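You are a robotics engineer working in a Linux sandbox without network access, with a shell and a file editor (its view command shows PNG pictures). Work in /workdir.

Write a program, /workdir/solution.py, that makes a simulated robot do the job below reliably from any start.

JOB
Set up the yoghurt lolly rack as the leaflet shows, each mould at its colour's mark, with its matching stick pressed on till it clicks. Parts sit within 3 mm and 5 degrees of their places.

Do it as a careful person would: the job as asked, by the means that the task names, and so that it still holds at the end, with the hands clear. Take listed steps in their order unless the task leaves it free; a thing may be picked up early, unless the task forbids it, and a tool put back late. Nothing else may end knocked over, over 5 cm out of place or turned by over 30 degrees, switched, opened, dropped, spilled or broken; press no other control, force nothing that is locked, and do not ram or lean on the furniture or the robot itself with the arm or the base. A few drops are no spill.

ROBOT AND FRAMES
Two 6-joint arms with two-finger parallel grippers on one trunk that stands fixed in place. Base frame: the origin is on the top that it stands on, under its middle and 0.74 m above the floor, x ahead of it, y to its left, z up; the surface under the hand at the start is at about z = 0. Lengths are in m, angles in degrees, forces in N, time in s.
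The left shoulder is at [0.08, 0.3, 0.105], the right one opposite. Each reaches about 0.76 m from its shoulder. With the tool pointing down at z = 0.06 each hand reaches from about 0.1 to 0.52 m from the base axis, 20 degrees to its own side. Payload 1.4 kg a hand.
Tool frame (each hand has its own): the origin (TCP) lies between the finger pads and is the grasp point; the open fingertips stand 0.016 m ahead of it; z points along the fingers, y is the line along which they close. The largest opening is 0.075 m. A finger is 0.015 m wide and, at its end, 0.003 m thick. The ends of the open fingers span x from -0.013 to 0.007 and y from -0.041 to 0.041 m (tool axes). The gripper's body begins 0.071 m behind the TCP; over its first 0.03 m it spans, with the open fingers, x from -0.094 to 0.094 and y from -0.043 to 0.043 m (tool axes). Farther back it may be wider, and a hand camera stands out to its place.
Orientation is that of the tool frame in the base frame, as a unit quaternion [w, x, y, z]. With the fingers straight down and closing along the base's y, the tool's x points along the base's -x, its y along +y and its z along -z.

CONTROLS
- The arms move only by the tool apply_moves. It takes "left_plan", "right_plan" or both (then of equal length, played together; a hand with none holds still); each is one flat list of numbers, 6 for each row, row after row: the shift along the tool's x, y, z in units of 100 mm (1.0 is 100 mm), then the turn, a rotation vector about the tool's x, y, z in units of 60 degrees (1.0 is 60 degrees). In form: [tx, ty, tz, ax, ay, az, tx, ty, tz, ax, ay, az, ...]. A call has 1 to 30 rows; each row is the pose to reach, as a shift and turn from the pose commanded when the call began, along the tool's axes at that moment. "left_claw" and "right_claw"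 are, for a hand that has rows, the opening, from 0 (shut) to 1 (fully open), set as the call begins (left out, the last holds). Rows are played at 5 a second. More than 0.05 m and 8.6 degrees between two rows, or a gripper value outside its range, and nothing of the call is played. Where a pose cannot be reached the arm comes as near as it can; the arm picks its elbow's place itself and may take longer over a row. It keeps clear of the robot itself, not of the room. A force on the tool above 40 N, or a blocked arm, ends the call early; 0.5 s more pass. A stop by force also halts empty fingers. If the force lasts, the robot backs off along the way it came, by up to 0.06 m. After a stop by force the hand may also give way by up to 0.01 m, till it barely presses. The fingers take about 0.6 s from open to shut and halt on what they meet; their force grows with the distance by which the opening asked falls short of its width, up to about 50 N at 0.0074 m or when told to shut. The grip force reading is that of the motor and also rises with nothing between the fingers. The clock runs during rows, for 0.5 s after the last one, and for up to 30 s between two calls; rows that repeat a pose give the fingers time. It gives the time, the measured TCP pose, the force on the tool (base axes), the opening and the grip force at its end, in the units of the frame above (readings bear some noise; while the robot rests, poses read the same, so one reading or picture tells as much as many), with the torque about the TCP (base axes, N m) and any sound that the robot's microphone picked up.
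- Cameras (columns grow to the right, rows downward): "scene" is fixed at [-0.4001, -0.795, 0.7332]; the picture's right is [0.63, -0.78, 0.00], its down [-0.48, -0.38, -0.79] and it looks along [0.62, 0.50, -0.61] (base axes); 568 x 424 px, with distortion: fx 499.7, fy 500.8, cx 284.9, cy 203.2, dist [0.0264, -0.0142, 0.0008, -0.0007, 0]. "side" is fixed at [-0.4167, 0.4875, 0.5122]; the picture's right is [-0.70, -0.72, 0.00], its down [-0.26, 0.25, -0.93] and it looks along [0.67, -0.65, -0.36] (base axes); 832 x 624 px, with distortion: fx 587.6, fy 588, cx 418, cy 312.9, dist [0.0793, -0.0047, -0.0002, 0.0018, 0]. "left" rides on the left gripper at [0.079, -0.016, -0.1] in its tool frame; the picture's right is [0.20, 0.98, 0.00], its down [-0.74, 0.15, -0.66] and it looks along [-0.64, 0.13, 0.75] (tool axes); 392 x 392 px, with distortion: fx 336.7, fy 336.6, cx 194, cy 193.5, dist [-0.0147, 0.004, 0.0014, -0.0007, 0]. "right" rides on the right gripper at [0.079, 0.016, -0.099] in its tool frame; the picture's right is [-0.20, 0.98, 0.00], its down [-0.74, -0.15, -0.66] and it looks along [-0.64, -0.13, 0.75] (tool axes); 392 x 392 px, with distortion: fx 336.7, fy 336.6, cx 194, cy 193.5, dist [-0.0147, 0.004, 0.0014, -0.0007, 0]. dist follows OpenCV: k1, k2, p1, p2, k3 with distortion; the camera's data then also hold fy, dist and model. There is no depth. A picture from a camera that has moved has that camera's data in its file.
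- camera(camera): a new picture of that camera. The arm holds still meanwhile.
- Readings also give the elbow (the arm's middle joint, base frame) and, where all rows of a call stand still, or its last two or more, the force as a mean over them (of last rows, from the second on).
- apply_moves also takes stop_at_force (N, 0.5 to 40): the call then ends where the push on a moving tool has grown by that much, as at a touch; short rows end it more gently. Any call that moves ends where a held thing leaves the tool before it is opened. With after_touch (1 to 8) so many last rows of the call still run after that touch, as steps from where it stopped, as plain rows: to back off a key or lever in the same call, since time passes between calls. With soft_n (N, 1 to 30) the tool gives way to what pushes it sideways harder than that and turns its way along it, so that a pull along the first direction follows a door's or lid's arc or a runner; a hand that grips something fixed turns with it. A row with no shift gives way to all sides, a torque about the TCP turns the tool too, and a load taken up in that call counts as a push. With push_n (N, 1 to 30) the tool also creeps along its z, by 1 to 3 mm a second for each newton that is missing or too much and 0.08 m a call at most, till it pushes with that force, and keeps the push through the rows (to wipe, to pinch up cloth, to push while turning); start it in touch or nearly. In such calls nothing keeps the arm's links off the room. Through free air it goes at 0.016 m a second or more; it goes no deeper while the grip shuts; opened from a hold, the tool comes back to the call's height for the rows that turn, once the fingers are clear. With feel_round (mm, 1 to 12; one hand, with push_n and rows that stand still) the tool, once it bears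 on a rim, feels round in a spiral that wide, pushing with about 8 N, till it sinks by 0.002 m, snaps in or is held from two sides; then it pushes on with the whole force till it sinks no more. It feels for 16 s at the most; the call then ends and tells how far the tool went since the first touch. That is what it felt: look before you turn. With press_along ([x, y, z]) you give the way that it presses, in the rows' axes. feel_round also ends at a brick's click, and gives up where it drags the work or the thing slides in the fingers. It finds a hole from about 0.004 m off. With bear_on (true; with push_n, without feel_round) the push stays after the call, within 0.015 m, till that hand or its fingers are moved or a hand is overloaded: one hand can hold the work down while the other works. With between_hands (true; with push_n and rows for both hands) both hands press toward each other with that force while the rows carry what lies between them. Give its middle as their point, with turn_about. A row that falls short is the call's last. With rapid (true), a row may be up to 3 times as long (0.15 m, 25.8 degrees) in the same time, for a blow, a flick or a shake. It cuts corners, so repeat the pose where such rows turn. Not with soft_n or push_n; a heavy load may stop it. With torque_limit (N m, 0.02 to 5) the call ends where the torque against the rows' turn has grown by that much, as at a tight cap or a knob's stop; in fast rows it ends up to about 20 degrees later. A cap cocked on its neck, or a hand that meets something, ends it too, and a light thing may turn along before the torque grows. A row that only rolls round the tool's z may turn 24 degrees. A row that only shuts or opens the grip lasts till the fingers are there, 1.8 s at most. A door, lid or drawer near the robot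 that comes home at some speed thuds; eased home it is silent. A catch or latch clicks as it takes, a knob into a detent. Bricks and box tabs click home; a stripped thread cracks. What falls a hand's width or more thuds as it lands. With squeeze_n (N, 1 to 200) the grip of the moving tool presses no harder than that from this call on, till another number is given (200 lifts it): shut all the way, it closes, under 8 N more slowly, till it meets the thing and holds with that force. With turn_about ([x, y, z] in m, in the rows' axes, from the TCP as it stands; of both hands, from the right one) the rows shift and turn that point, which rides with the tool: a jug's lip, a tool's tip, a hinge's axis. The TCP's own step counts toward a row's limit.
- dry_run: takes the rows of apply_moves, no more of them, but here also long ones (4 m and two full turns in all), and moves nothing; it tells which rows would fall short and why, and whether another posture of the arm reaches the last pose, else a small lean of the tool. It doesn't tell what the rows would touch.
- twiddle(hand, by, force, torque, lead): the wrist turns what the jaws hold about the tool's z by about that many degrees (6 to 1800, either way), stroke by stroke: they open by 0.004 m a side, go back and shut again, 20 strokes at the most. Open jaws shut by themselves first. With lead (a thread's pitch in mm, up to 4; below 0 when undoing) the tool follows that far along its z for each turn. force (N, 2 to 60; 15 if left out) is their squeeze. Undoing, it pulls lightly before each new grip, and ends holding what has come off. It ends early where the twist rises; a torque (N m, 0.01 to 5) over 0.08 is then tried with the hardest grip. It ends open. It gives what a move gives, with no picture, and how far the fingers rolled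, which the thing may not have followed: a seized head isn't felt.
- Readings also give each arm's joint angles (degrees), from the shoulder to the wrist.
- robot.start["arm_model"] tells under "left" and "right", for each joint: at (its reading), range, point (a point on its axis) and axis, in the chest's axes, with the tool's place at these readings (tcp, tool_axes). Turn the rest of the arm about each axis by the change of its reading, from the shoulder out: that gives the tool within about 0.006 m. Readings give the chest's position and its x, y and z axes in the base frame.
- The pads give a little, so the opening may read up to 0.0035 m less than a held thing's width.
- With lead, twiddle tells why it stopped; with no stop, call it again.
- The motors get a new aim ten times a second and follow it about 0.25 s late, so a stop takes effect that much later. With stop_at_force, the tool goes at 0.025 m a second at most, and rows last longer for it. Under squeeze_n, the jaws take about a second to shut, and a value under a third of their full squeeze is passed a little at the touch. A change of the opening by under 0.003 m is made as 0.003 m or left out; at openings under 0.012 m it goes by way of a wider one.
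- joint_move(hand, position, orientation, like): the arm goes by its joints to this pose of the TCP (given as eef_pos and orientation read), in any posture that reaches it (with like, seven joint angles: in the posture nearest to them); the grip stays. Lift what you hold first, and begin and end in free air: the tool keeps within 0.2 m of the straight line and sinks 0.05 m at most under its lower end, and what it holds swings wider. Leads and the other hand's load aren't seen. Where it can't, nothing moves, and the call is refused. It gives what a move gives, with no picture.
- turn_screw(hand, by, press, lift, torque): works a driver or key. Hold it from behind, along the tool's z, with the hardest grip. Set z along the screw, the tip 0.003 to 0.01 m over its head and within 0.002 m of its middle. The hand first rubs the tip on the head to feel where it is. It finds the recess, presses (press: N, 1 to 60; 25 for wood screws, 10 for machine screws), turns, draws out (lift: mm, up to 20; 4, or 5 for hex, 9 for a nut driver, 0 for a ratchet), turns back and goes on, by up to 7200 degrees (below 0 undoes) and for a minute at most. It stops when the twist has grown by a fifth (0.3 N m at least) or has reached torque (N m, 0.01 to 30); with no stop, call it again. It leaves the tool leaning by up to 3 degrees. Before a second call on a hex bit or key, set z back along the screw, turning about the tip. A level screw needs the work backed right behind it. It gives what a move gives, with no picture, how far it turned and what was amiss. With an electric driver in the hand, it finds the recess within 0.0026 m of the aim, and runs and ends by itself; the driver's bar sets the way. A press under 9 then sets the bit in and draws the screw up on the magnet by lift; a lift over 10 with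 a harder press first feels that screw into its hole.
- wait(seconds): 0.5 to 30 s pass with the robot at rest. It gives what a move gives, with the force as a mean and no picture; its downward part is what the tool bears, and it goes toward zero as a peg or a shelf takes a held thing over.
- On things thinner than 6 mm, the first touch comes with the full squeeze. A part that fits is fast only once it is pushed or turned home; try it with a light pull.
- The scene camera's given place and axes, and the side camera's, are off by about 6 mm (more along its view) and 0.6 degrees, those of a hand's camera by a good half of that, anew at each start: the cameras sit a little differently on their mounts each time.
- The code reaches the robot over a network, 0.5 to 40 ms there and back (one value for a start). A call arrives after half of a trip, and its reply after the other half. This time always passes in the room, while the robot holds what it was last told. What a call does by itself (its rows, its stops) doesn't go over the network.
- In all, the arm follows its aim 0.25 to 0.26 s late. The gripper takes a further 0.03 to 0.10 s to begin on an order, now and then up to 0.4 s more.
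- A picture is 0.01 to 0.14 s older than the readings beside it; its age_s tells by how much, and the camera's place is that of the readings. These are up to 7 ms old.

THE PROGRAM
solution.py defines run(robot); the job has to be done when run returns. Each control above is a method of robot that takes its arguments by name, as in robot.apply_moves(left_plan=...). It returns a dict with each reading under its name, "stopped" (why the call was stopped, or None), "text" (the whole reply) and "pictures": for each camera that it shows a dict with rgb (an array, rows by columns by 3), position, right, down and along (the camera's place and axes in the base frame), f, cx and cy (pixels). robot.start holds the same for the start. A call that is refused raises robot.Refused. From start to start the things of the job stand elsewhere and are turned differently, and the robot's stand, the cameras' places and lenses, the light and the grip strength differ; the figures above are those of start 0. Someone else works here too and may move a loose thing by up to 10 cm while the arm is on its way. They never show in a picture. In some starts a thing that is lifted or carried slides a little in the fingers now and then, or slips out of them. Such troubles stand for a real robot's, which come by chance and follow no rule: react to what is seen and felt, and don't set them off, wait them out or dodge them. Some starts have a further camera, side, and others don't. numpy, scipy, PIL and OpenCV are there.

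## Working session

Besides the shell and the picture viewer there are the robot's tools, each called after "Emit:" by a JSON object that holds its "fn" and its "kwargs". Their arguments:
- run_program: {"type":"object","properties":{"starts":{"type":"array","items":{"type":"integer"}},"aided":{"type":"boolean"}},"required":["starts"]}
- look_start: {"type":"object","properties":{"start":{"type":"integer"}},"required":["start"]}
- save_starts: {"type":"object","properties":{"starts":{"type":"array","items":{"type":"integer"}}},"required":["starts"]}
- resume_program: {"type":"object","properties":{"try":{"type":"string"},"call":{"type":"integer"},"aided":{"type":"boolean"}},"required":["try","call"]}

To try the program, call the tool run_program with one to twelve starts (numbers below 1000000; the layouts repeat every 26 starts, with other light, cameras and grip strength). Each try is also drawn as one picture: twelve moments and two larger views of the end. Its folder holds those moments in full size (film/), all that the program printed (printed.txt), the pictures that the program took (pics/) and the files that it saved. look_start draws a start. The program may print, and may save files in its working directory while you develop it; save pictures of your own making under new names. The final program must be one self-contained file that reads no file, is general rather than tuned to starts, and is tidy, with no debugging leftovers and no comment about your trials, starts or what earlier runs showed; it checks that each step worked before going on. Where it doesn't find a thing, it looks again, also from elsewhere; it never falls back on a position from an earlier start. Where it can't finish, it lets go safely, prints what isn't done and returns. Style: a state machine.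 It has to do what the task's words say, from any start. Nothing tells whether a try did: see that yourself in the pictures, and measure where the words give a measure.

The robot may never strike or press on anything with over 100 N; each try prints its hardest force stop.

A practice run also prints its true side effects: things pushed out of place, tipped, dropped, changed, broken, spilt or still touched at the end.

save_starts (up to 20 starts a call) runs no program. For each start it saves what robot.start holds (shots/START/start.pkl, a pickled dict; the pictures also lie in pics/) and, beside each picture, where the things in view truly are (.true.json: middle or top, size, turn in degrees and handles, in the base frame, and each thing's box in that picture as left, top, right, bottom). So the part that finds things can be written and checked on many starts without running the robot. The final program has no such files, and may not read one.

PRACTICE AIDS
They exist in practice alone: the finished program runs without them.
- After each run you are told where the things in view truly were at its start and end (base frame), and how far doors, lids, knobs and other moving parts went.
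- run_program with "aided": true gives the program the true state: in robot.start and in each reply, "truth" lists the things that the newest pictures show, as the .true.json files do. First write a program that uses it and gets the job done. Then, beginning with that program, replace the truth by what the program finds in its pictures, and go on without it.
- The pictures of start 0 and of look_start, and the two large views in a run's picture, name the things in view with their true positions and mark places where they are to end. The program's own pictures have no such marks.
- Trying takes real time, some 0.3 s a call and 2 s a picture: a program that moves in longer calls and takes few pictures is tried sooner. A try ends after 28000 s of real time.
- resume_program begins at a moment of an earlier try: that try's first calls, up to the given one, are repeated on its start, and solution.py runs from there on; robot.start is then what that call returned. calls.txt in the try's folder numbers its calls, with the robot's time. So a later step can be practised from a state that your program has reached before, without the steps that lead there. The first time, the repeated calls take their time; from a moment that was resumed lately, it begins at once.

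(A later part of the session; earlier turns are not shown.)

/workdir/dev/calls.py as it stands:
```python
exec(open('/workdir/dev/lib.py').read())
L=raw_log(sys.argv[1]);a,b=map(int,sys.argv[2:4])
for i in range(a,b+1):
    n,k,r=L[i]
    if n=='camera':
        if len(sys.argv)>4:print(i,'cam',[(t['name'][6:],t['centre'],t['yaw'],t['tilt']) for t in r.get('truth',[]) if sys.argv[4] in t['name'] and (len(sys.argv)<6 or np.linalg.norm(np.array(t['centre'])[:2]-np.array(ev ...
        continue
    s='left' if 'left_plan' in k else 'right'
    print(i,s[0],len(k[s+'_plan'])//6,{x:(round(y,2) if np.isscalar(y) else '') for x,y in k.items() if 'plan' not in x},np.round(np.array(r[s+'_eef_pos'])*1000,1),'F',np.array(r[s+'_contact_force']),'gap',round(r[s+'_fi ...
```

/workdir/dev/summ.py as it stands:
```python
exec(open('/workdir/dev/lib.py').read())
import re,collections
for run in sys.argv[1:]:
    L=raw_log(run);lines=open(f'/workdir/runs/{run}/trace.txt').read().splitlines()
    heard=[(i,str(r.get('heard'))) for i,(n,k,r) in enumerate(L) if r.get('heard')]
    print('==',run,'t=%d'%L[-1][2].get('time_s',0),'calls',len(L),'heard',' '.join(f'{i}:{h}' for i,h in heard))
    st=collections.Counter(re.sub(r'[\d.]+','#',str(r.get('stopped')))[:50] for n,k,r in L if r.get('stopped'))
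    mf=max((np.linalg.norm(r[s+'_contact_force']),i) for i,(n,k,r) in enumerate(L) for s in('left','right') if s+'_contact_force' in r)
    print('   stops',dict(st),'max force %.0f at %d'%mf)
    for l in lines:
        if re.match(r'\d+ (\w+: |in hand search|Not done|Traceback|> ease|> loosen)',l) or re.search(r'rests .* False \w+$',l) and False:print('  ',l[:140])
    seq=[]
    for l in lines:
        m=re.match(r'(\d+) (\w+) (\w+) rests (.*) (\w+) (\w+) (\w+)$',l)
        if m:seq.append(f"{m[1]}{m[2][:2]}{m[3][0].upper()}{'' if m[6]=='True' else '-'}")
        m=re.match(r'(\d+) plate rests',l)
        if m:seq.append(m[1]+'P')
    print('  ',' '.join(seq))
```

Emit:
{"fn": "run_program", "kwargs": {"starts": [62,63,59,52,53,54,55,56,57,40,43,45], "aided": true}}

```text
start 62: the program ran to its end; ended at 887 s after 605 calls; force stops 0; side effects: none; picture: runs/023_start62/film.png
truly, at the start (base frame, m): rack base middle [0.196, -0.186, 0.033], turned -90.0 degrees; slotted plate middle [0.329, -0.052, 0.018], turned -89.0 degrees; lolly mould middle [0.157, 0.173, 0.012], turned 51.0 degrees; lolly mould middle [0.47, 0.177, 0.043], turned 178.0 degrees; lolly mould middle [0.101, 0.006, 0.043], turned -110.0 degrees; lolly mould middle [0.159, 0.083, 0.043], turned 41.0 degrees; lolly mould middle [0.42, 0.037, 0.043], turned 121.0 degrees; lolly stick middle [0.328, -0.343, 0.014], turned -47.0 degrees; lolly stick middle [0.22, -0.425, 0.055], turned -90.0 degrees; lolly stick middle [0.338, -0.655, 0.021], turned 175.0 degrees; lolly stick middle [0.107, -0.473, 0.018], turned 48.0 degrees; lolly stick middle [0.453, -0.402, 0.018], turned 97.0 degrees; stick block middle [0.29, -0.47, 0.028], turned -90.0 degrees; leaflet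 middle [0.571, -0.137, 0.133], turned -94.0 degrees; plate rest middle [0.329, -0.052, 0.007], turned -89.0 degrees
truly, at the end (base frame, m): rack base middle [0.196, -0.186, 0.033], turned -90.0 degrees; slotted plate middle [0.195, -0.186, 0.054], turned -90.0 degrees; lolly mould middle [0.196, -0.059, 0.049], turned 90.0 degrees; lolly mould middle [0.196, -0.122, 0.049], turned 90.0 degrees; lolly mould middle [0.195, -0.186, 0.049], turned -90.0 degrees; lolly mould middle [0.196, -0.251, 0.049], turned 90.0 degrees; lolly mould middle [0.195, -0.314, 0.049], turned 90.0 degrees; lolly stick middle [0.196, -0.06, 0.085], turned 90.0 degrees; lolly stick middle [0.196, -0.121, 0.084], turned 90.0 degrees; lolly stick middle [0.195, -0.187, 0.085], turned -90.0 degrees; lolly stick middle [0.196, -0.251, 0.085], turned 90.0 degrees; lolly stick middle [0.195, -0.315, 0.085], turned 89.0 degrees; stick block middle [0.29, -0.47, 0.028], turned -90.0 degrees; plate rest middle [0.328, -0.052, 0.007], turned -89.0 degrees; leaflet middle [0.571, -0.137, 0.133], turned -94.0 degrees
fitted 11 calls 606 wall 1317 cpu 109

start 63: the program ran to its end; ended at 927 s after 610 calls; force stops 0; side effects: none; picture: runs/023_start63/film.png
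truly, at the start (base frame, m): rack base middle [0.264, -0.268, 0.033], turned 119.0 degrees; slotted plate middle [0.442, -0.134, 0.018], turned -38.0 degrees; lolly mould middle [0.006, 0.139, 0.043], turned -24.0 degrees; lolly mould middle [0.113, 0.138, 0.043], turned -165.0 degrees; lolly mould middle [0.104, -0.07, 0.043], turned -136.0 degrees; lolly mould middle [0.174, -0.021, 0.043], turned 110.0 degrees; lolly mould middle [0.276, 0.155, 0.043], turned 40.0 degrees; lolly stick middle [0.576, -0.378, 0.055], turned -45.0 degrees; lolly stick middle [0.507, -0.456, 0.053], turned -60.0 degrees; lolly stick middle [0.698, -0.508, 0.018], turned -59.0 degrees; lolly stick middle [0.494, -0.594, 0.018], turned -141.0 degrees; lolly stick middle [0.756, -0.24, 0.018], turned -127.0 degrees; plate rest middle [0.442, -0.134, 0.007], turned -38.0 degrees; stick block middle [0.608, -0.41, 0.028], turned -45.0 degrees; leaflet middle [0.566, 0.018, 0.133], turned -48.0 degrees
truly, at the end (base frame, m): rack base middle [0.264, -0.268, 0.033], turned 119.0 degrees; slotted plate middle [0.264, -0.267, 0.054], turned -61.0 degrees; lolly mould middle [0.202, -0.156, 0.049], turned -61.0 degrees; lolly mould middle [0.234, -0.211, 0.049], turned 119.0 degrees; lolly mould middle [0.264, -0.268, 0.049], turned 119.0 degrees; lolly mould middle [0.295, -0.324, 0.049], turned -61.0 degrees; lolly mould middle [0.326, -0.379, 0.049], turned -61.0 degrees; lolly stick middle [0.202, -0.156, 0.084], turned 119.0 degrees; lolly stick middle [0.233, -0.211, 0.084], turned -61.0 degrees; lolly stick middle [0.264, -0.268, 0.084], turned 119.0 degrees; lolly stick middle [0.294, -0.323, 0.084], turned 119.0 degrees; lolly stick middle [0.326, -0.379, 0.084], turned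 119.0 degrees; plate rest middle [0.442, -0.135, 0.007], turned -38.0 degrees; stick block middle [0.609, -0.41, 0.028], turned -45.0 degrees
fitted 11 calls 611 wall 1361 cpu 172

start 59: the program ran to its end; ended at 960 s after 632 calls; force stops 0; side effects: none; picture: runs/023_start59/film.png
truly, at the start (base frame, m): rack base middle [0.238, -0.196, 0.033], turned -84.0 degrees; slotted plate middle [0.372, -0.219, 0.018], turned -86.0 degrees; lolly mould middle [0.12, 0.165, 0.043], turned -15.0 degrees; lolly mould middle [0.285, 0.239, 0.043], turned 58.0 degrees; lolly mould middle [0.114, 0.019, 0.043], turned -76.0 degrees; lolly mould middle [0.316, 0.066, 0.043], turned 122.0 degrees; lolly mould middle [0.419, 0.071, 0.043], turned -28.0 degrees; lolly stick middle [0.366, -0.511, 0.055], turned -92.0 degrees; lolly stick middle [0.258, -0.477, 0.018], turned -56.0 degrees; lolly stick middle [0.279, -0.681, 0.018], turned 122.0 degrees; lolly stick middle [0.083, -0.47, 0.018], turned -119.0 degrees; lolly stick middle [0.491, -0.546, 0.021], turned -30.0 degrees; plate rest middle [0.372, -0.219, 0.007], turned -86.0 degrees; leaflet middle [0.583, -0.222, 0.133], turned -90.0 degrees; stick block middle [0.364, -0.556, 0.028], turned -92.0 degrees
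truly, at the end (base frame, m): rack base middle [0.238, -0.196, 0.033], turned -84.0 degrees; slotted plate middle [0.238, -0.195, 0.054], turned -84.0 degrees; lolly mould middle [0.223, -0.069, 0.049], turned -84.0 degrees; lolly mould middle [0.231, -0.132, 0.049], turned -84.0 degrees; lolly mould middle [0.238, -0.196, 0.049], turned -84.0 degrees; lolly mould middle [0.245, -0.259, 0.049], turned 96.0 degrees; lolly mould middle [0.252, -0.323, 0.049], turned -84.0 degrees; lolly stick middle [0.223, -0.068, 0.084], turned 96.0 degrees; lolly stick middle [0.231, -0.132, 0.085], turned 96.0 degrees; lolly stick middle [0.238, -0.197, 0.085], turned 96.0 degrees; lolly stick middle [0.245, -0.259, 0.084], turned 97.0 degrees; lolly stick middle [0.252, -0.323, 0.084], turned 97.0 degrees; stick block middle [0.364, -0.556, 0.028], turned -92.0 degrees; plate rest middle [0.372, -0.219, 0.007], turned -86.0 degrees; leaflet middle [0.583, -0.222, 0.133], turned -90.0 degrees
fitted 11 calls 633 wall 1330 cpu 147

start 52: the program ran to its end; ended at 831 s after 596 calls; force stops 0; side effects: none; picture: runs/023_start52/film.png
truly, at the start (base frame, m): rack base middle [0.29, -0.263, 0.033], turned -89.0 degrees; slotted plate middle [0.41, -0.217, 0.018], turned -90.0 degrees; lolly mould middle [0.257, 0.053, 0.043], turned -67.0 degrees; lolly mould middle [0.301, 0.147, 0.043], turned -140.0 degrees; lolly mould middle [0.183, -0.044, 0.043], turned -51.0 degrees; lolly mould middle [0.437, 0.005, 0.043], turned 173.0 degrees; lolly mould middle [0.43, 0.11, 0.043], turned -94.0 degrees; lolly stick middle [0.344, -0.507, 0.055], turned -88.0 degrees; lolly stick middle [0.075, -0.49, 0.018], turned 147.0 degrees; lolly stick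 middle [0.187, -0.693, 0.018], turned 67.0 degrees; lolly stick middle [0.177, -0.436, 0.018], turned -171.0 degrees; lolly stick middle [0.414, -0.505, 0.055], turned -88.0 degrees; plate rest middle [0.41, -0.217, 0.007], turned -90.0 degrees; leaflet middle [0.569, -0.316, 0.133], turned -91.0 degrees; stick block middle [0.346, -0.552, 0.028], turned -88.0 degrees
truly, at the end (base frame, m): rack base middle [0.29, -0.263, 0.033], turned -89.0 degrees; slotted plate middle [0.291, -0.262, 0.054], turned -89.0 degrees; lolly mould middle [0.288, -0.135, 0.049], turned -88.0 degrees; lolly mould middle [0.288, -0.198, 0.049], turned -89.0 degrees; lolly mould middle [0.29, -0.263, 0.049], turned -89.0 degrees; lolly mould middle [0.291, -0.326, 0.049], turned 91.0 degrees; lolly mould middle [0.294, -0.39, 0.049], turned 92.0 degrees; lolly stick middle [0.288, -0.135, 0.084], turned -88.0 degrees; lolly stick middle [0.289, -0.197, 0.084], turned -89.0 degrees; lolly stick middle [0.29, -0.263, 0.084], turned 92.0 degrees; lolly stick middle [0.291, -0.326, 0.084], turned 91.0 degrees; lolly stick middle [0.294, -0.39, 0.085], turned -87.0 degrees; stick block middle [0.346, -0.552, 0.028], turned -88.0 degrees; plate rest middle [0.411, -0.222, 0.007], turned -91.0 degrees; leaflet middle [0.569, -0.316, 0.133], turned -91.0 degrees
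fitted 11 calls 597 wall 1189 cpu 122

start 53: the program ran to its end; ended at 189 s after 90 calls; force stops 0; side effects: none; picture: runs/023_start53/film.png
truly, at the start (base frame, m): rack base middle [0.239, -0.167, 0.033], turned -96.0 degrees; slotted plate middle [0.377, -0.172, 0.018], turned -87.0 degrees; lolly mould middle [0.111, 0.147, 0.043], turned -18.0 degrees; lolly mould middle [0.314, 0.234, 0.043], turned -175.0 degrees; lolly mould middle [0.117, 0.048, 0.043], turned -114.0 degrees; lolly mould middle [0.241, 0.121, 0.043], turned 20.0 degrees; lolly mould middle [0.321, 0.132, 0.043], turned 150.0 degrees; lolly stick middle [0.29, -0.425, 0.055], turned -90.0 degrees; lolly stick middle [0.107, -0.451, 0.018], turned 44.0 degrees; lolly stick middle [0.356, -0.613, 0.018], turned 76.0 degrees; lolly stick middle [0.1, -0.58, 0.018], turned 18.0 degrees; lolly stick middle [0.36, -0.425, 0.055], turned -90.0 degrees; plate rest middle [0.377, -0.172, 0.007], turned -87.0 degrees; stick block middle [0.29, -0.47, 0.028], turned -90.0 degrees; leaflet middle [0.563, -0.071, 0.133], turned -86.0 degrees
truly, at the end (base frame, m): rack base middle [0.239, -0.167, 0.033], turned -96.0 degrees; slotted plate middle [0.285, -0.173, 0.011], turned -97.0 degrees; lolly mould middle [0.111, 0.147, 0.043], turned -18.0 degrees; lolly mould middle [0.314, 0.234, 0.043], turned -175.0 degrees; lolly mould middle [0.117, 0.048, 0.043], turned -114.0 degrees; lolly mould middle [0.241, 0.121, 0.043], turned 20.0 degrees; lolly mould middle [0.321, 0.132, 0.043], turned 150.0 degrees; lolly stick middle [0.29, -0.425, 0.055], turned -90.0 degrees; lolly stick middle [0.107, -0.451, 0.018], turned 44.0 degrees; lolly stick middle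 [0.356, -0.613, 0.018], turned 76.0 degrees; lolly stick middle [0.1, -0.58, 0.018], turned 18.0 degrees; lolly stick middle [0.36, -0.425, 0.055], turned -90.0 degrees; stick block middle [0.29, -0.47, 0.028], turned -90.0 degrees; plate rest middle [0.377, -0.172, 0.007], turned -87.0 degrees
fitted 0 calls 91 wall 273 cpu 53

start 54: the program ran to its end; ended at 812 s after 629 calls; force stops 0; side effects: none; picture: runs/023_start54/film.png
truly, at the start (base frame, m): rack base middle [0.285, -0.243, 0.033], turned -89.0 degrees; slotted plate middle [0.392, -0.219, 0.018], turned -91.0 degrees; lolly mould middle [0.2, 0.099, 0.043], turned -120.0 degrees; lolly mould middle [0.156, 0.17, 0.043], turned -5.0 degrees; lolly mould middle [0.152, -0.023, 0.043], turned 165.0 degrees; lolly mould middle [0.278, 0.006, 0.043], turned -26.0 degrees; lolly mould middle [0.38, 0.034, 0.043], turned 163.0 degrees; lolly stick middle [0.304, -0.487, 0.055], turned -91.0 degrees; lolly stick middle [0.064, -0.469, 0.018], turned -53.0 degrees; lolly stick middle [0.264, -0.732, 0.018], turned 161.0 degrees; lolly stick middle [0.092, -0.59, 0.018], turned -88.0 degrees; lolly stick middle [0.406, -0.492, 0.054], turned 23.0 degrees; plate rest middle [0.392, -0.219, 0.007], turned -91.0 degrees; leaflet middle [0.555, -0.299, 0.133], turned -90.0 degrees; stick block middle [0.304, -0.532, 0.028], turned -91.0 degrees
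truly, at the end (base frame, m): rack base middle [0.285, -0.243, 0.033], turned -89.0 degrees; slotted plate middle [0.286, -0.243, 0.054], turned -89.0 degrees; lolly mould middle [0.282, -0.114, 0.049], turned -89.0 degrees; lolly mould middle [0.284, -0.179, 0.049], turned -89.0 degrees; lolly mould middle [0.286, -0.244, 0.049], turned 91.0 degrees; lolly mould middle [0.287, -0.308, 0.049], turned -89.0 degrees; lolly mould middle [0.29, -0.372, 0.049], turned 91.0 degrees; lolly stick middle [0.282, -0.114, 0.084], turned 91.0 degrees; lolly stick middle [0.284, -0.179, 0.084], turned 92.0 degrees; lolly stick middle [0.286, -0.243, 0.084], turned 92.0 degrees; lolly stick middle [0.287, -0.307, 0.084], turned 92.0 degrees; lolly stick middle [0.29, -0.372, 0.084], turned 92.0 degrees; stick block middle [0.303, -0.532, 0.028], turned -91.0 degrees; plate rest middle [0.392, -0.219, 0.007], turned -91.0 degrees; leaflet middle [0.555, -0.299, 0.133], turned -90.0 degrees
fitted 11 calls 630 wall 1291 cpu 94

start 55: the program ran to its end; ended at 771 s after 570 calls; force stops 0; side effects: none; picture: runs/023_start55/film.png
truly, at the start (base frame, m): rack base middle [0.335, -0.341, 0.033], turned 64.0 degrees; slotted plate middle [0.474, -0.119, 0.018], turned -46.0 degrees; lolly mould middle [0.097, -0.152, 0.043], turned -103.0 degrees; lolly mould middle [0.114, 0.001, 0.043], turned 82.0 degrees; lolly mould middle [0.298, -0.093, 0.043], turned -2.0 degrees; lolly mould middle [0.205, 0.053, 0.043], turned 74.0 degrees; lolly mould middle [0.287, 0.039, 0.043], turned 92.0 degrees; lolly stick middle [0.672, -0.324, 0.055], turned -63.0 degrees; lolly stick middle [0.461, -0.481, 0.018], turned -127.0 degrees; lolly stick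 middle [0.75, -0.423, 0.054], turned -143.0 degrees; lolly stick middle [0.583, -0.547, 0.018], turned -148.0 degrees; lolly stick middle [0.735, -0.292, 0.055], turned -63.0 degrees; plate rest middle [0.474, -0.119, 0.007], turned -46.0 degrees; stick block middle [0.693, -0.364, 0.028], turned -63.0 degrees; leaflet middle [0.592, 0.009, 0.133], turned -42.0 degrees
truly, at the end (base frame, m): rack base middle [0.335, -0.341, 0.033], turned 64.0 degrees; slotted plate middle [0.336, -0.341, 0.054], turned -116.0 degrees; lolly mould middle [0.39, -0.226, 0.049], turned -115.0 degrees; lolly mould middle [0.363, -0.283, 0.049], turned 65.0 degrees; lolly mould middle [0.336, -0.341, 0.049], turned 65.0 degrees; lolly mould middle [0.308, -0.399, 0.049], turned 65.0 degrees; lolly mould middle [0.279, -0.457, 0.049], turned -115.0 degrees; lolly stick middle [0.39, -0.226, 0.084], turned -116.0 degrees; lolly stick middle [0.363, -0.283, 0.084], turned 65.0 degrees; lolly stick middle [0.336, -0.341, 0.084], turned 65.0 degrees; lolly stick middle [0.308, -0.398, 0.085], turned 65.0 degrees; lolly stick middle [0.279, -0.457, 0.084], turned -113.0 degrees; plate rest middle [0.474, -0.119, 0.007], turned -46.0 degrees
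fitted 11 calls 571 wall 1162 cpu 114

start 56: the program ran to its end; ended at 1364 s after 659 calls; force stops 0; side effects: none; picture: runs/023_start56/film.png
truly, at the start (base frame, m): rack base middle [0.276, 0.083, 0.033], turned -93.0 degrees; slotted plate middle [0.401, 0.051, 0.018], turned -92.0 degrees; lolly mould middle [0.21, 0.415, 0.043], turned -73.0 degrees; lolly mould middle [0.417, 0.426, 0.043], turned -81.0 degrees; lolly mould middle [0.134, 0.177, 0.043], turned 171.0 degrees; lolly mould middle [0.277, 0.369, 0.043], turned -12.0 degrees; lolly mould middle [0.421, 0.282, 0.043], turned 81.0 degrees; lolly stick middle [0.29, -0.225, 0.055], turned -90.0 degrees; lolly stick middle [0.147, -0.243, 0.014], turned -33.0 degrees; lolly stick middle [0.343, -0.354, 0.053], turned -50.0 degrees; lolly stick middle [0.24, -0.452, 0.018], turned -34.0 degrees; lolly stick middle [0.554, -0.184, 0.018], turned -35.0 degrees; stick block middle [0.29, -0.27, 0.028], turned -90.0 degrees; leaflet middle [0.571, 0.126, 0.133], turned -92.0 degrees; plate rest middle [0.401, 0.051, 0.007], turned -92.0 degrees
truly, at the end (base frame, m): rack base middle [0.278, 0.083, 0.033], turned -93.0 degrees; slotted plate middle [0.278, 0.084, 0.054], turned -93.0 degrees; lolly mould middle [0.284, 0.211, 0.049], turned -93.0 degrees; lolly mould middle [0.281, 0.147, 0.049], turned -93.0 degrees; lolly mould middle [0.278, 0.083, 0.049], turned 87.0 degrees; lolly mould middle [0.234, 0.086, 0.018], turned 171.0 degrees; lolly mould middle [0.271, -0.045, 0.049], turned -94.0 degrees; lolly stick middle [0.284, 0.212, 0.084], turned -92.0 degrees; lolly stick middle [0.281, 0.148, 0.084], turned -93.0 degrees; lolly stick middle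 [0.278, 0.082, 0.084], turned 88.0 degrees; lolly stick middle [0.24, -0.452, 0.018], turned -34.0 degrees; lolly stick middle [0.271, -0.044, 0.085], turned 86.0 degrees; stick block middle [0.29, -0.27, 0.028], turned -90.0 degrees
fitted 9 calls 660 wall 1834 cpu 500

start 57: the program ran to its end; ended at 718 s after 500 calls; force stops 0; side effects: none; picture: runs/023_start57/film.png
truly, at the start (base frame, m): rack base middle [0.259, -0.223, 0.033], turned -87.0 degrees; slotted plate middle [0.389, -0.197, 0.018], turned -82.0 degrees; lolly mould middle [0.288, 0.184, 0.043], turned -86.0 degrees; lolly mould middle [0.236, 0.13, 0.043], turned -93.0 degrees; lolly mould middle [0.069, -0.111, 0.043], turned -56.0 degrees; lolly mould middle [0.167, -0.066, 0.043], turned -100.0 degrees; lolly mould middle [0.366, 0.035, 0.043], turned -6.0 degrees; lolly stick middle [0.317, -0.517, 0.055], turned -95.0 degrees; lolly stick middle [0.131, -0.491, 0.018], turned -78.0 degrees; lolly stick middle [0.31, -0.606, 0.055], turned -95.0 degrees; lolly stick middle [0.102, -0.598, 0.018], turned 109.0 degrees; lolly stick middle [0.387, -0.523, 0.055], turned -95.0 degrees; plate rest middle [0.389, -0.197, 0.007], turned -82.0 degrees; leaflet middle [0.58, -0.318, 0.133], turned -90.0 degrees; stick block middle [0.314, -0.561, 0.028], turned -95.0 degrees
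truly, at the end (base frame, m): rack base middle [0.259, -0.223, 0.033], turned -87.0 degrees; slotted plate middle [0.259, -0.222, 0.054], turned -87.0 degrees; lolly mould middle [0.253, -0.094, 0.049], turned -88.0 degrees; lolly mould middle [0.255, -0.158, 0.049], turned -87.0 degrees; lolly mould middle [0.26, -0.223, 0.049], turned -87.0 degrees; lolly mould middle [0.262, -0.286, 0.049], turned 93.0 degrees; lolly mould middle [0.266, -0.35, 0.049], turned -87.0 degrees; lolly stick middle [0.253, -0.094, 0.084], turned 92.0 degrees; lolly stick middle [0.255, -0.158, 0.084], turned 93.0 degrees; lolly stick middle [0.26, -0.223, 0.084], turned -87.0 degrees; lolly stick middle [0.262, -0.286, 0.084], turned 93.0 degrees; lolly stick middle [0.266, -0.35, 0.084], turned -86.0 degrees; stick block middle [0.314, -0.561, 0.028], turned -95.0 degrees; plate rest middle [0.389, -0.197, 0.007], turned -82.0 degrees; leaflet middle [0.58, -0.318, 0.133], turned -90.0 degrees
fitted 11 calls 501 wall 1030 cpu 97

start 40: the program ran to its end; ended at 746 s after 546 calls; force stops 0; side effects: none; picture: runs/023_start40/film.png
truly, at the start (base frame, m): rack base middle [0.227, -0.182, 0.033], turned -94.0 degrees; slotted plate middle [0.345, -0.2, 0.018], turned -90.0 degrees; lolly mould middle [0.128, 0.181, 0.043], turned 62.0 degrees; lolly mould middle [0.278, 0.209, 0.043], turned 21.0 degrees; lolly mould middle [0.11, -0.018, 0.043], turned 49.0 degrees; lolly mould middle [0.257, 0.102, 0.043], turned -114.0 degrees; lolly mould middle [0.339, 0.111, 0.043], turned -91.0 degrees; lolly stick middle [0.24, -0.475, 0.055], turned -90.0 degrees; lolly stick middle [-0.023, -0.453, 0.018], turned -176.0 degrees; lolly stick middle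 [0.364, -0.678, 0.018], turned 165.0 degrees; lolly stick middle [0.091, -0.62, 0.018], turned -1.0 degrees; lolly stick middle [0.307, -0.435, 0.053], turned 143.0 degrees; plate rest middle [0.345, -0.2, 0.007], turned -90.0 degrees; leaflet middle [0.521, -0.167, 0.133], turned -94.0 degrees; stick block middle [0.24, -0.52, 0.028], turned -90.0 degrees
truly, at the end (base frame, m): rack base middle [0.227, -0.182, 0.033], turned -94.0 degrees; slotted plate middle [0.227, -0.183, 0.054], turned -94.0 degrees; lolly mould middle [0.237, -0.055, 0.049], turned 86.0 degrees; lolly mould middle [0.232, -0.119, 0.049], turned -94.0 degrees; lolly mould middle [0.227, -0.183, 0.049], turned 86.0 degrees; lolly mould middle [0.223, -0.247, 0.049], turned -94.0 degrees; lolly mould middle [0.217, -0.31, 0.049], turned -94.0 degrees; lolly stick middle [0.236, -0.054, 0.085], turned 86.0 degrees; lolly stick middle [0.232, -0.118, 0.084], turned -94.0 degrees; lolly stick middle [0.227, -0.183, 0.085], turned 86.0 degrees; lolly stick middle [0.223, -0.246, 0.085], turned 85.0 degrees; lolly stick middle [0.217, -0.311, 0.084], turned 86.0 degrees; stick block middle [0.24, -0.52, 0.028], turned -90.0 degrees; plate rest middle [0.345, -0.2, 0.007], turned -90.0 degrees; leaflet middle [0.521, -0.167, 0.133], turned -94.0 degrees
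fitted 11 calls 547 wall 1108 cpu 88

start 43: the program ran to its end; ended at 777 s after 552 calls; force stops 0; side effects: none; picture: runs/023_start43/film.png
truly, at the start (base frame, m): rack base middle [0.205, -0.2, 0.033], turned -89.0 degrees; slotted plate middle [0.331, -0.19, 0.018], turned -93.0 degrees; lolly mould middle [0.109, 0.074, 0.043], turned 34.0 degrees; lolly mould middle [0.31, 0.144, 0.043], turned -154.0 degrees; lolly mould middle [0.205, 0.14, 0.043], turned 20.0 degrees; lolly mould middle [0.186, 0.055, 0.043], turned 48.0 degrees; lolly mould middle [0.427, 0.148, 0.043], turned 164.0 degrees; lolly stick middle [0.24, -0.475, 0.055], turned -90.0 degrees; lolly stick middle [0.14, -0.49, 0.054], turned 76.0 degrees; lolly stick middle [0.289, -0.603, 0.054], turned 53.0 degrees; lolly stick middle [0.307, -0.682, 0.018], turned 90.0 degrees; lolly stick middle [0.405, -0.48, 0.018], turned 107.0 degrees; plate rest middle [0.331, -0.19, 0.007], turned -93.0 degrees; leaflet middle [0.528, -0.157, 0.133], turned -88.0 degrees; stick block middle [0.24, -0.52, 0.028], turned -90.0 degrees
truly, at the end (base frame, m): rack base middle [0.205, -0.2, 0.033], turned -89.0 degrees; slotted plate middle [0.205, -0.2, 0.054], turned -89.0 degrees; lolly mould middle [0.203, -0.073, 0.049], turned 91.0 degrees; lolly mould middle [0.203, -0.135, 0.049], turned 91.0 degrees; lolly mould middle [0.205, -0.201, 0.049], turned -89.0 degrees; lolly mould middle [0.207, -0.264, 0.049], turned 91.0 degrees; lolly mould middle [0.208, -0.328, 0.049], turned 91.0 degrees; lolly stick middle [0.202, -0.072, 0.085], turned 91.0 degrees; lolly stick middle [0.203, -0.135, 0.085], turned -90.0 degrees; lolly stick middle [0.205, -0.2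, 0.084], turned 91.0 degrees; lolly stick middle [0.207, -0.265, 0.085], turned 91.0 degrees; lolly stick middle [0.208, -0.329, 0.085], turned -89.0 degrees; stick block middle [0.24, -0.52, 0.028], turned -90.0 degrees; plate rest middle [0.331, -0.19, 0.007], turned -93.0 degrees; leaflet middle [0.528, -0.157, 0.133], turned -88.0 degrees
fitted 11 calls 553 wall 1173 cpu 90

start 45: the program ran to its end; ended at 833 s after 601 calls; force stops 0; side effects: none; picture: runs/023_start45/film.png
truly, at the start (base frame, m): rack base middle [0.229, -0.224, 0.033], turned -80.0 degrees; slotted plate middle [0.393, -0.172, 0.018], turned -83.0 degrees; lolly mould middle [0.184, 0.256, 0.043], turned -178.0 degrees; lolly mould middle [0.386, 0.22, 0.043], turned 55.0 degrees; lolly mould middle [0.202, 0.028, 0.043], turned -108.0 degrees; lolly mould middle [0.264, 0.108, 0.043], turned 78.0 degrees; lolly mould middle [0.445, 0.138, 0.043], turned 91.0 degrees; lolly stick middle [0.356, -0.38, 0.014], turned -1.0 degrees; lolly stick middle [0.22, -0.475, 0.055], turned -90.0 degrees; lolly stick middle [0.337, -0.671, 0.018], turned 75.0 degrees; lolly stick middle [0.118, -0.581, 0.018], turned -104.0 degrees; lolly stick middle [0.458, -0.562, 0.018], turned -35.0 degrees; plate rest middle [0.393, -0.172, 0.007], turned -83.0 degrees; leaflet middle [0.573, -0.253, 0.133], turned -93.0 degrees; stick block middle [0.29, -0.52, 0.028], turned -90.0 degrees
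truly, at the end (base frame, m): rack base middle [0.229, -0.224, 0.033], turned -80.0 degrees; slotted plate middle [0.23, -0.224, 0.054], turned -80.0 degrees; lolly mould middle [0.208, -0.099, 0.049], turned 100.0 degrees; lolly mould middle [0.219, -0.161, 0.049], turned -80.0 degrees; lolly mould middle [0.23, -0.224, 0.049], turned -80.0 degrees; lolly mould middle [0.241, -0.287, 0.049], turned -80.0 degrees; lolly mould middle [0.25, -0.35, 0.049], turned -80.0 degrees; lolly stick middle [0.208, -0.098, 0.084], turned -80.0 degrees; lolly stick middle [0.219, -0.161, 0.084], turned -80.0 degrees; lolly stick middle [0.23, -0.224, 0.084], turned 100.0 degrees; lolly stick middle [0.241, -0.287, 0.084], turned -80.0 degrees; lolly stick middle [0.251, -0.35, 0.084], turned 100.0 degrees; stick block middle [0.29, -0.52, 0.028], turned -90.0 degrees; plate rest middle [0.393, -0.172, 0.007], turned -83.0 degrees; leaflet middle [0.573, -0.253, 0.133], turned -93.0 degrees
fitted 11 calls 602 wall 1198 cpu 108
```

```bash
cd /workdir && python dev/summ.py 023_start53 023_start56 | cut -c1-200; grep -v " press " runs/023_start53/trace.txt | awk '$1>=26' | cut -c1-170 | head -50; python dev/calls.py 023_start53 34 60 2>&1 | cut -c1-130
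```

```text
== 023_start53 t=189 calls 91 heard 
   stops {'stopped in row # (right hand): the held thing left': 1} max force 2 at 38
   45 carry: the right arm was stopped: stopped in row 5 (right hand): the held thing left the tool; the commanded pose is now the measured one
   48 carry: the plate has slipped out of the hand
   62 locate: no way to move the plate
   67 locate: no way to move the plate
   72 locate: no way to move the plate
   77 locate: no way to move the plate
   82 locate: no way to move the plate
   87 locate: no way to move the plate
   90 Not done: plate, pink mould, orange mould, yellow mould, brown mould, blue mould, pink stick, orange stick, yellow stick, brown stick, bl
   
== 023_start56 t=1363 calls 660 heard 178:thud 239:thud 502:snap 541:snap 584:snap 648:snap
   stops {'stopped in row # (left hand): the held thing left ': 3, 'stopped in row # (left hand): the force on the too': 1} max force 9 at 648
   178 carry: the left arm was stopped: stopped in row 5 (left hand): the held thing left the tool; the commanded pose is now the measured one
   203 take: the brown mould does not show in the other hand
   217 take: the brown mould does not show in the other hand
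   231 take: the brown mould does not show in the other hand
   239 carry: the left arm was stopped: stopped in row 12 (left hand): the held thing left the tool; the commanded pose is now the measured one
   244 locate: no way to move the brown mould
   244 locate: no way to move the blue mould
   324 shove: the hand met something on its way to the brown mould
   416 locate: no way to move the brown mould
   422 reach: the brown mould is not where it was
   434 shove: the hand met something on its way to the brown mould
   440 reach: the brown mould is not where it was
   594 reach: the yellow stick is not where it was
   659 Not done: brown mould, brown stick
   64P 98piM 132orM 166yeM 372blM 508orS 547blS 590piS 654yeS
29 plan 0.2 right [ 0. -0.  9.] [-0.  0. -1.] 58 skew 0 [ 0.25 -0.16  0.05]
29 > reach plate r None
35 > take plate r None
38 plate taken [ 0.3  0.2 -0.   0.7 -0.6 -0.5] gap 57.8 True
40 > carry plate r 89.3
41 first look [ 0.9  0.1 -0.1 -0.1  0.3  0.2] (np.int64(188), np.float64(0.82))
41 plan 0.3 right [-1.  0.  9.] [-0. -0. -1.] 58 skew 0 [ 0.25 -0.16  0.05]
45 carry: the right arm was stopped: stopped in row 5 (right hand): the held thing left the tool; the commanded pose is now the measured one
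45 > recover plate r 95.8
48 > carry plate r 99.3
48 carry: the plate has slipped out of the hand
48 > recover plate r 99.3
49 > locate plate r 100.3
62 plan inf left [-3.  0.  8.] [ 0.6  0.  -0.8] 58 skew 0 [ 0.25 -0.16  0.05]
62 locate: no way to move the plate
62 > recover plate r None
63 > locate plate r 134.2
67 plan inf left [-3.  0.  8.] [ 0.6  0.  -0.8] 58 skew 0 [ 0.25 -0.16  0.05]
67 locate: no way to move the plate
67 > recover plate r None
68 > locate plate r 142.8
72 plan inf left [-3.  0.  8.] [ 0.6  0.  -0.8] 58 skew 0 [ 0.25 -0.16  0.05]
72 locate: no way to move the plate
72 > recover plate r None
73 > locate plate r 152.4
77 plan inf left [-3.  0.  8.] [ 0.6  0.  -0.8] 58 skew 0 [ 0.25 -0.16  0.05]
77 locate: no way to move the plate
77 > recover plate r None
78 > locate plate r 162.2
82 plan inf left [-3.  0.  8.] [ 0.6  0.  -0.8] 58 skew 0 [ 0.25 -0.16  0.05]
82 locate: no way to move the plate
82 > recover plate r None
83 > locate plate r 172.0
87 plan inf left [-3.  0.  8.] [ 0.6  0.  -0.8] 58 skew 0 [ 0.25 -0.16  0.05]
87 locate: no way to move the plate
87 > recover plate r None
88 > inspect plate r 181.7
88 inspect [] []
88 > finish plate r 181.7
90 Not done: plate, pink mould, orange mould, yellow mould, brown mould, blue mould, pink stick, orange stick, yellow stick, brown stick, blue stick
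34 r 4 {} [ 379.8 -178.    53.2] F [-0.2  0.6  1.3] gap 72.1  
36 r 4 {} [ 379.1 -176.    36.1] F [-0.1 -0.4  0.4] gap 72.1  
37 r 3 {'stop_at_force': 10} [ 378.6 -175.2   21.5] F [0.1 0.4 0.9] gap 72.1  
38 r 2 {'squeeze_n': 30, 'right_claw': 0.0} [ 378.3 -174.7   21.1] F [0.  0.  2.4] gap 57.8  
39 r 4 {} [ 379.5 -174.1   43.4] F [-0.4  0.4 -0.5] gap 57.8  
40 r 6 {} [ 379.4 -176.   134.6] F [-0.2 -0.2 -1.8] gap 57.8  
42 r 5 {} [ 322.2 -180.4  109.9] F [ 0.4  0.8 -1.1] gap 57.8  
44 l 10 {} [183.1 154.2 256.8] F [ 0.9  1.  -0.4] gap 75.0  
45 r 5 {} [ 243.2 -169.6  131.8] F [1.4 0.6 0. ] gap 37.7 stopped in row 5  
46 r 2 {'squeeze_n': 30, 'right_claw': 0.0} [ 242.9 -169.8  131.7] F [ 1.  -0.8 -0.6] gap 17.7  
47 r 2 {} [ 243.1 -169.9  131.7] F [-0.1 -0.4 -0.4] gap 0.0  
48 r 6 {} [ 244.8 -169.1  207.7] F [2.  0.6 0.9] gap 0.0  
49 r 2 {'squeeze_n': 30, 'right_claw': 0.0} [ 244.7 -169.   207.6] F [ 0.3 -1.  -0.5] gap 0.0  
50 r 14 {} [ 233.9 -220.5  257.1] F [0.  0.1 0.6] gap 0.0  
51 l 9 {} [161.3  26.9 264.9] F [-0.4  0.7  0.1] gap 75.0  
53 r 11 {} [ 160.6 -250.6  173.5] F [-0.2  0.   0. ] gap 0.0  
55 l 3 {} [159.8  26.1 263.7] F [ 1.1 -0.4  0.8] gap 75.0  
57 l 9 {} [193.8  47.2 274.3] F [-0.9 -0.5 -0.2] gap 75.0  
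59 l 3 {} [194.5  46.9 272.9] F [ 0.6 -0.1  0.5] gap 75.0  
```

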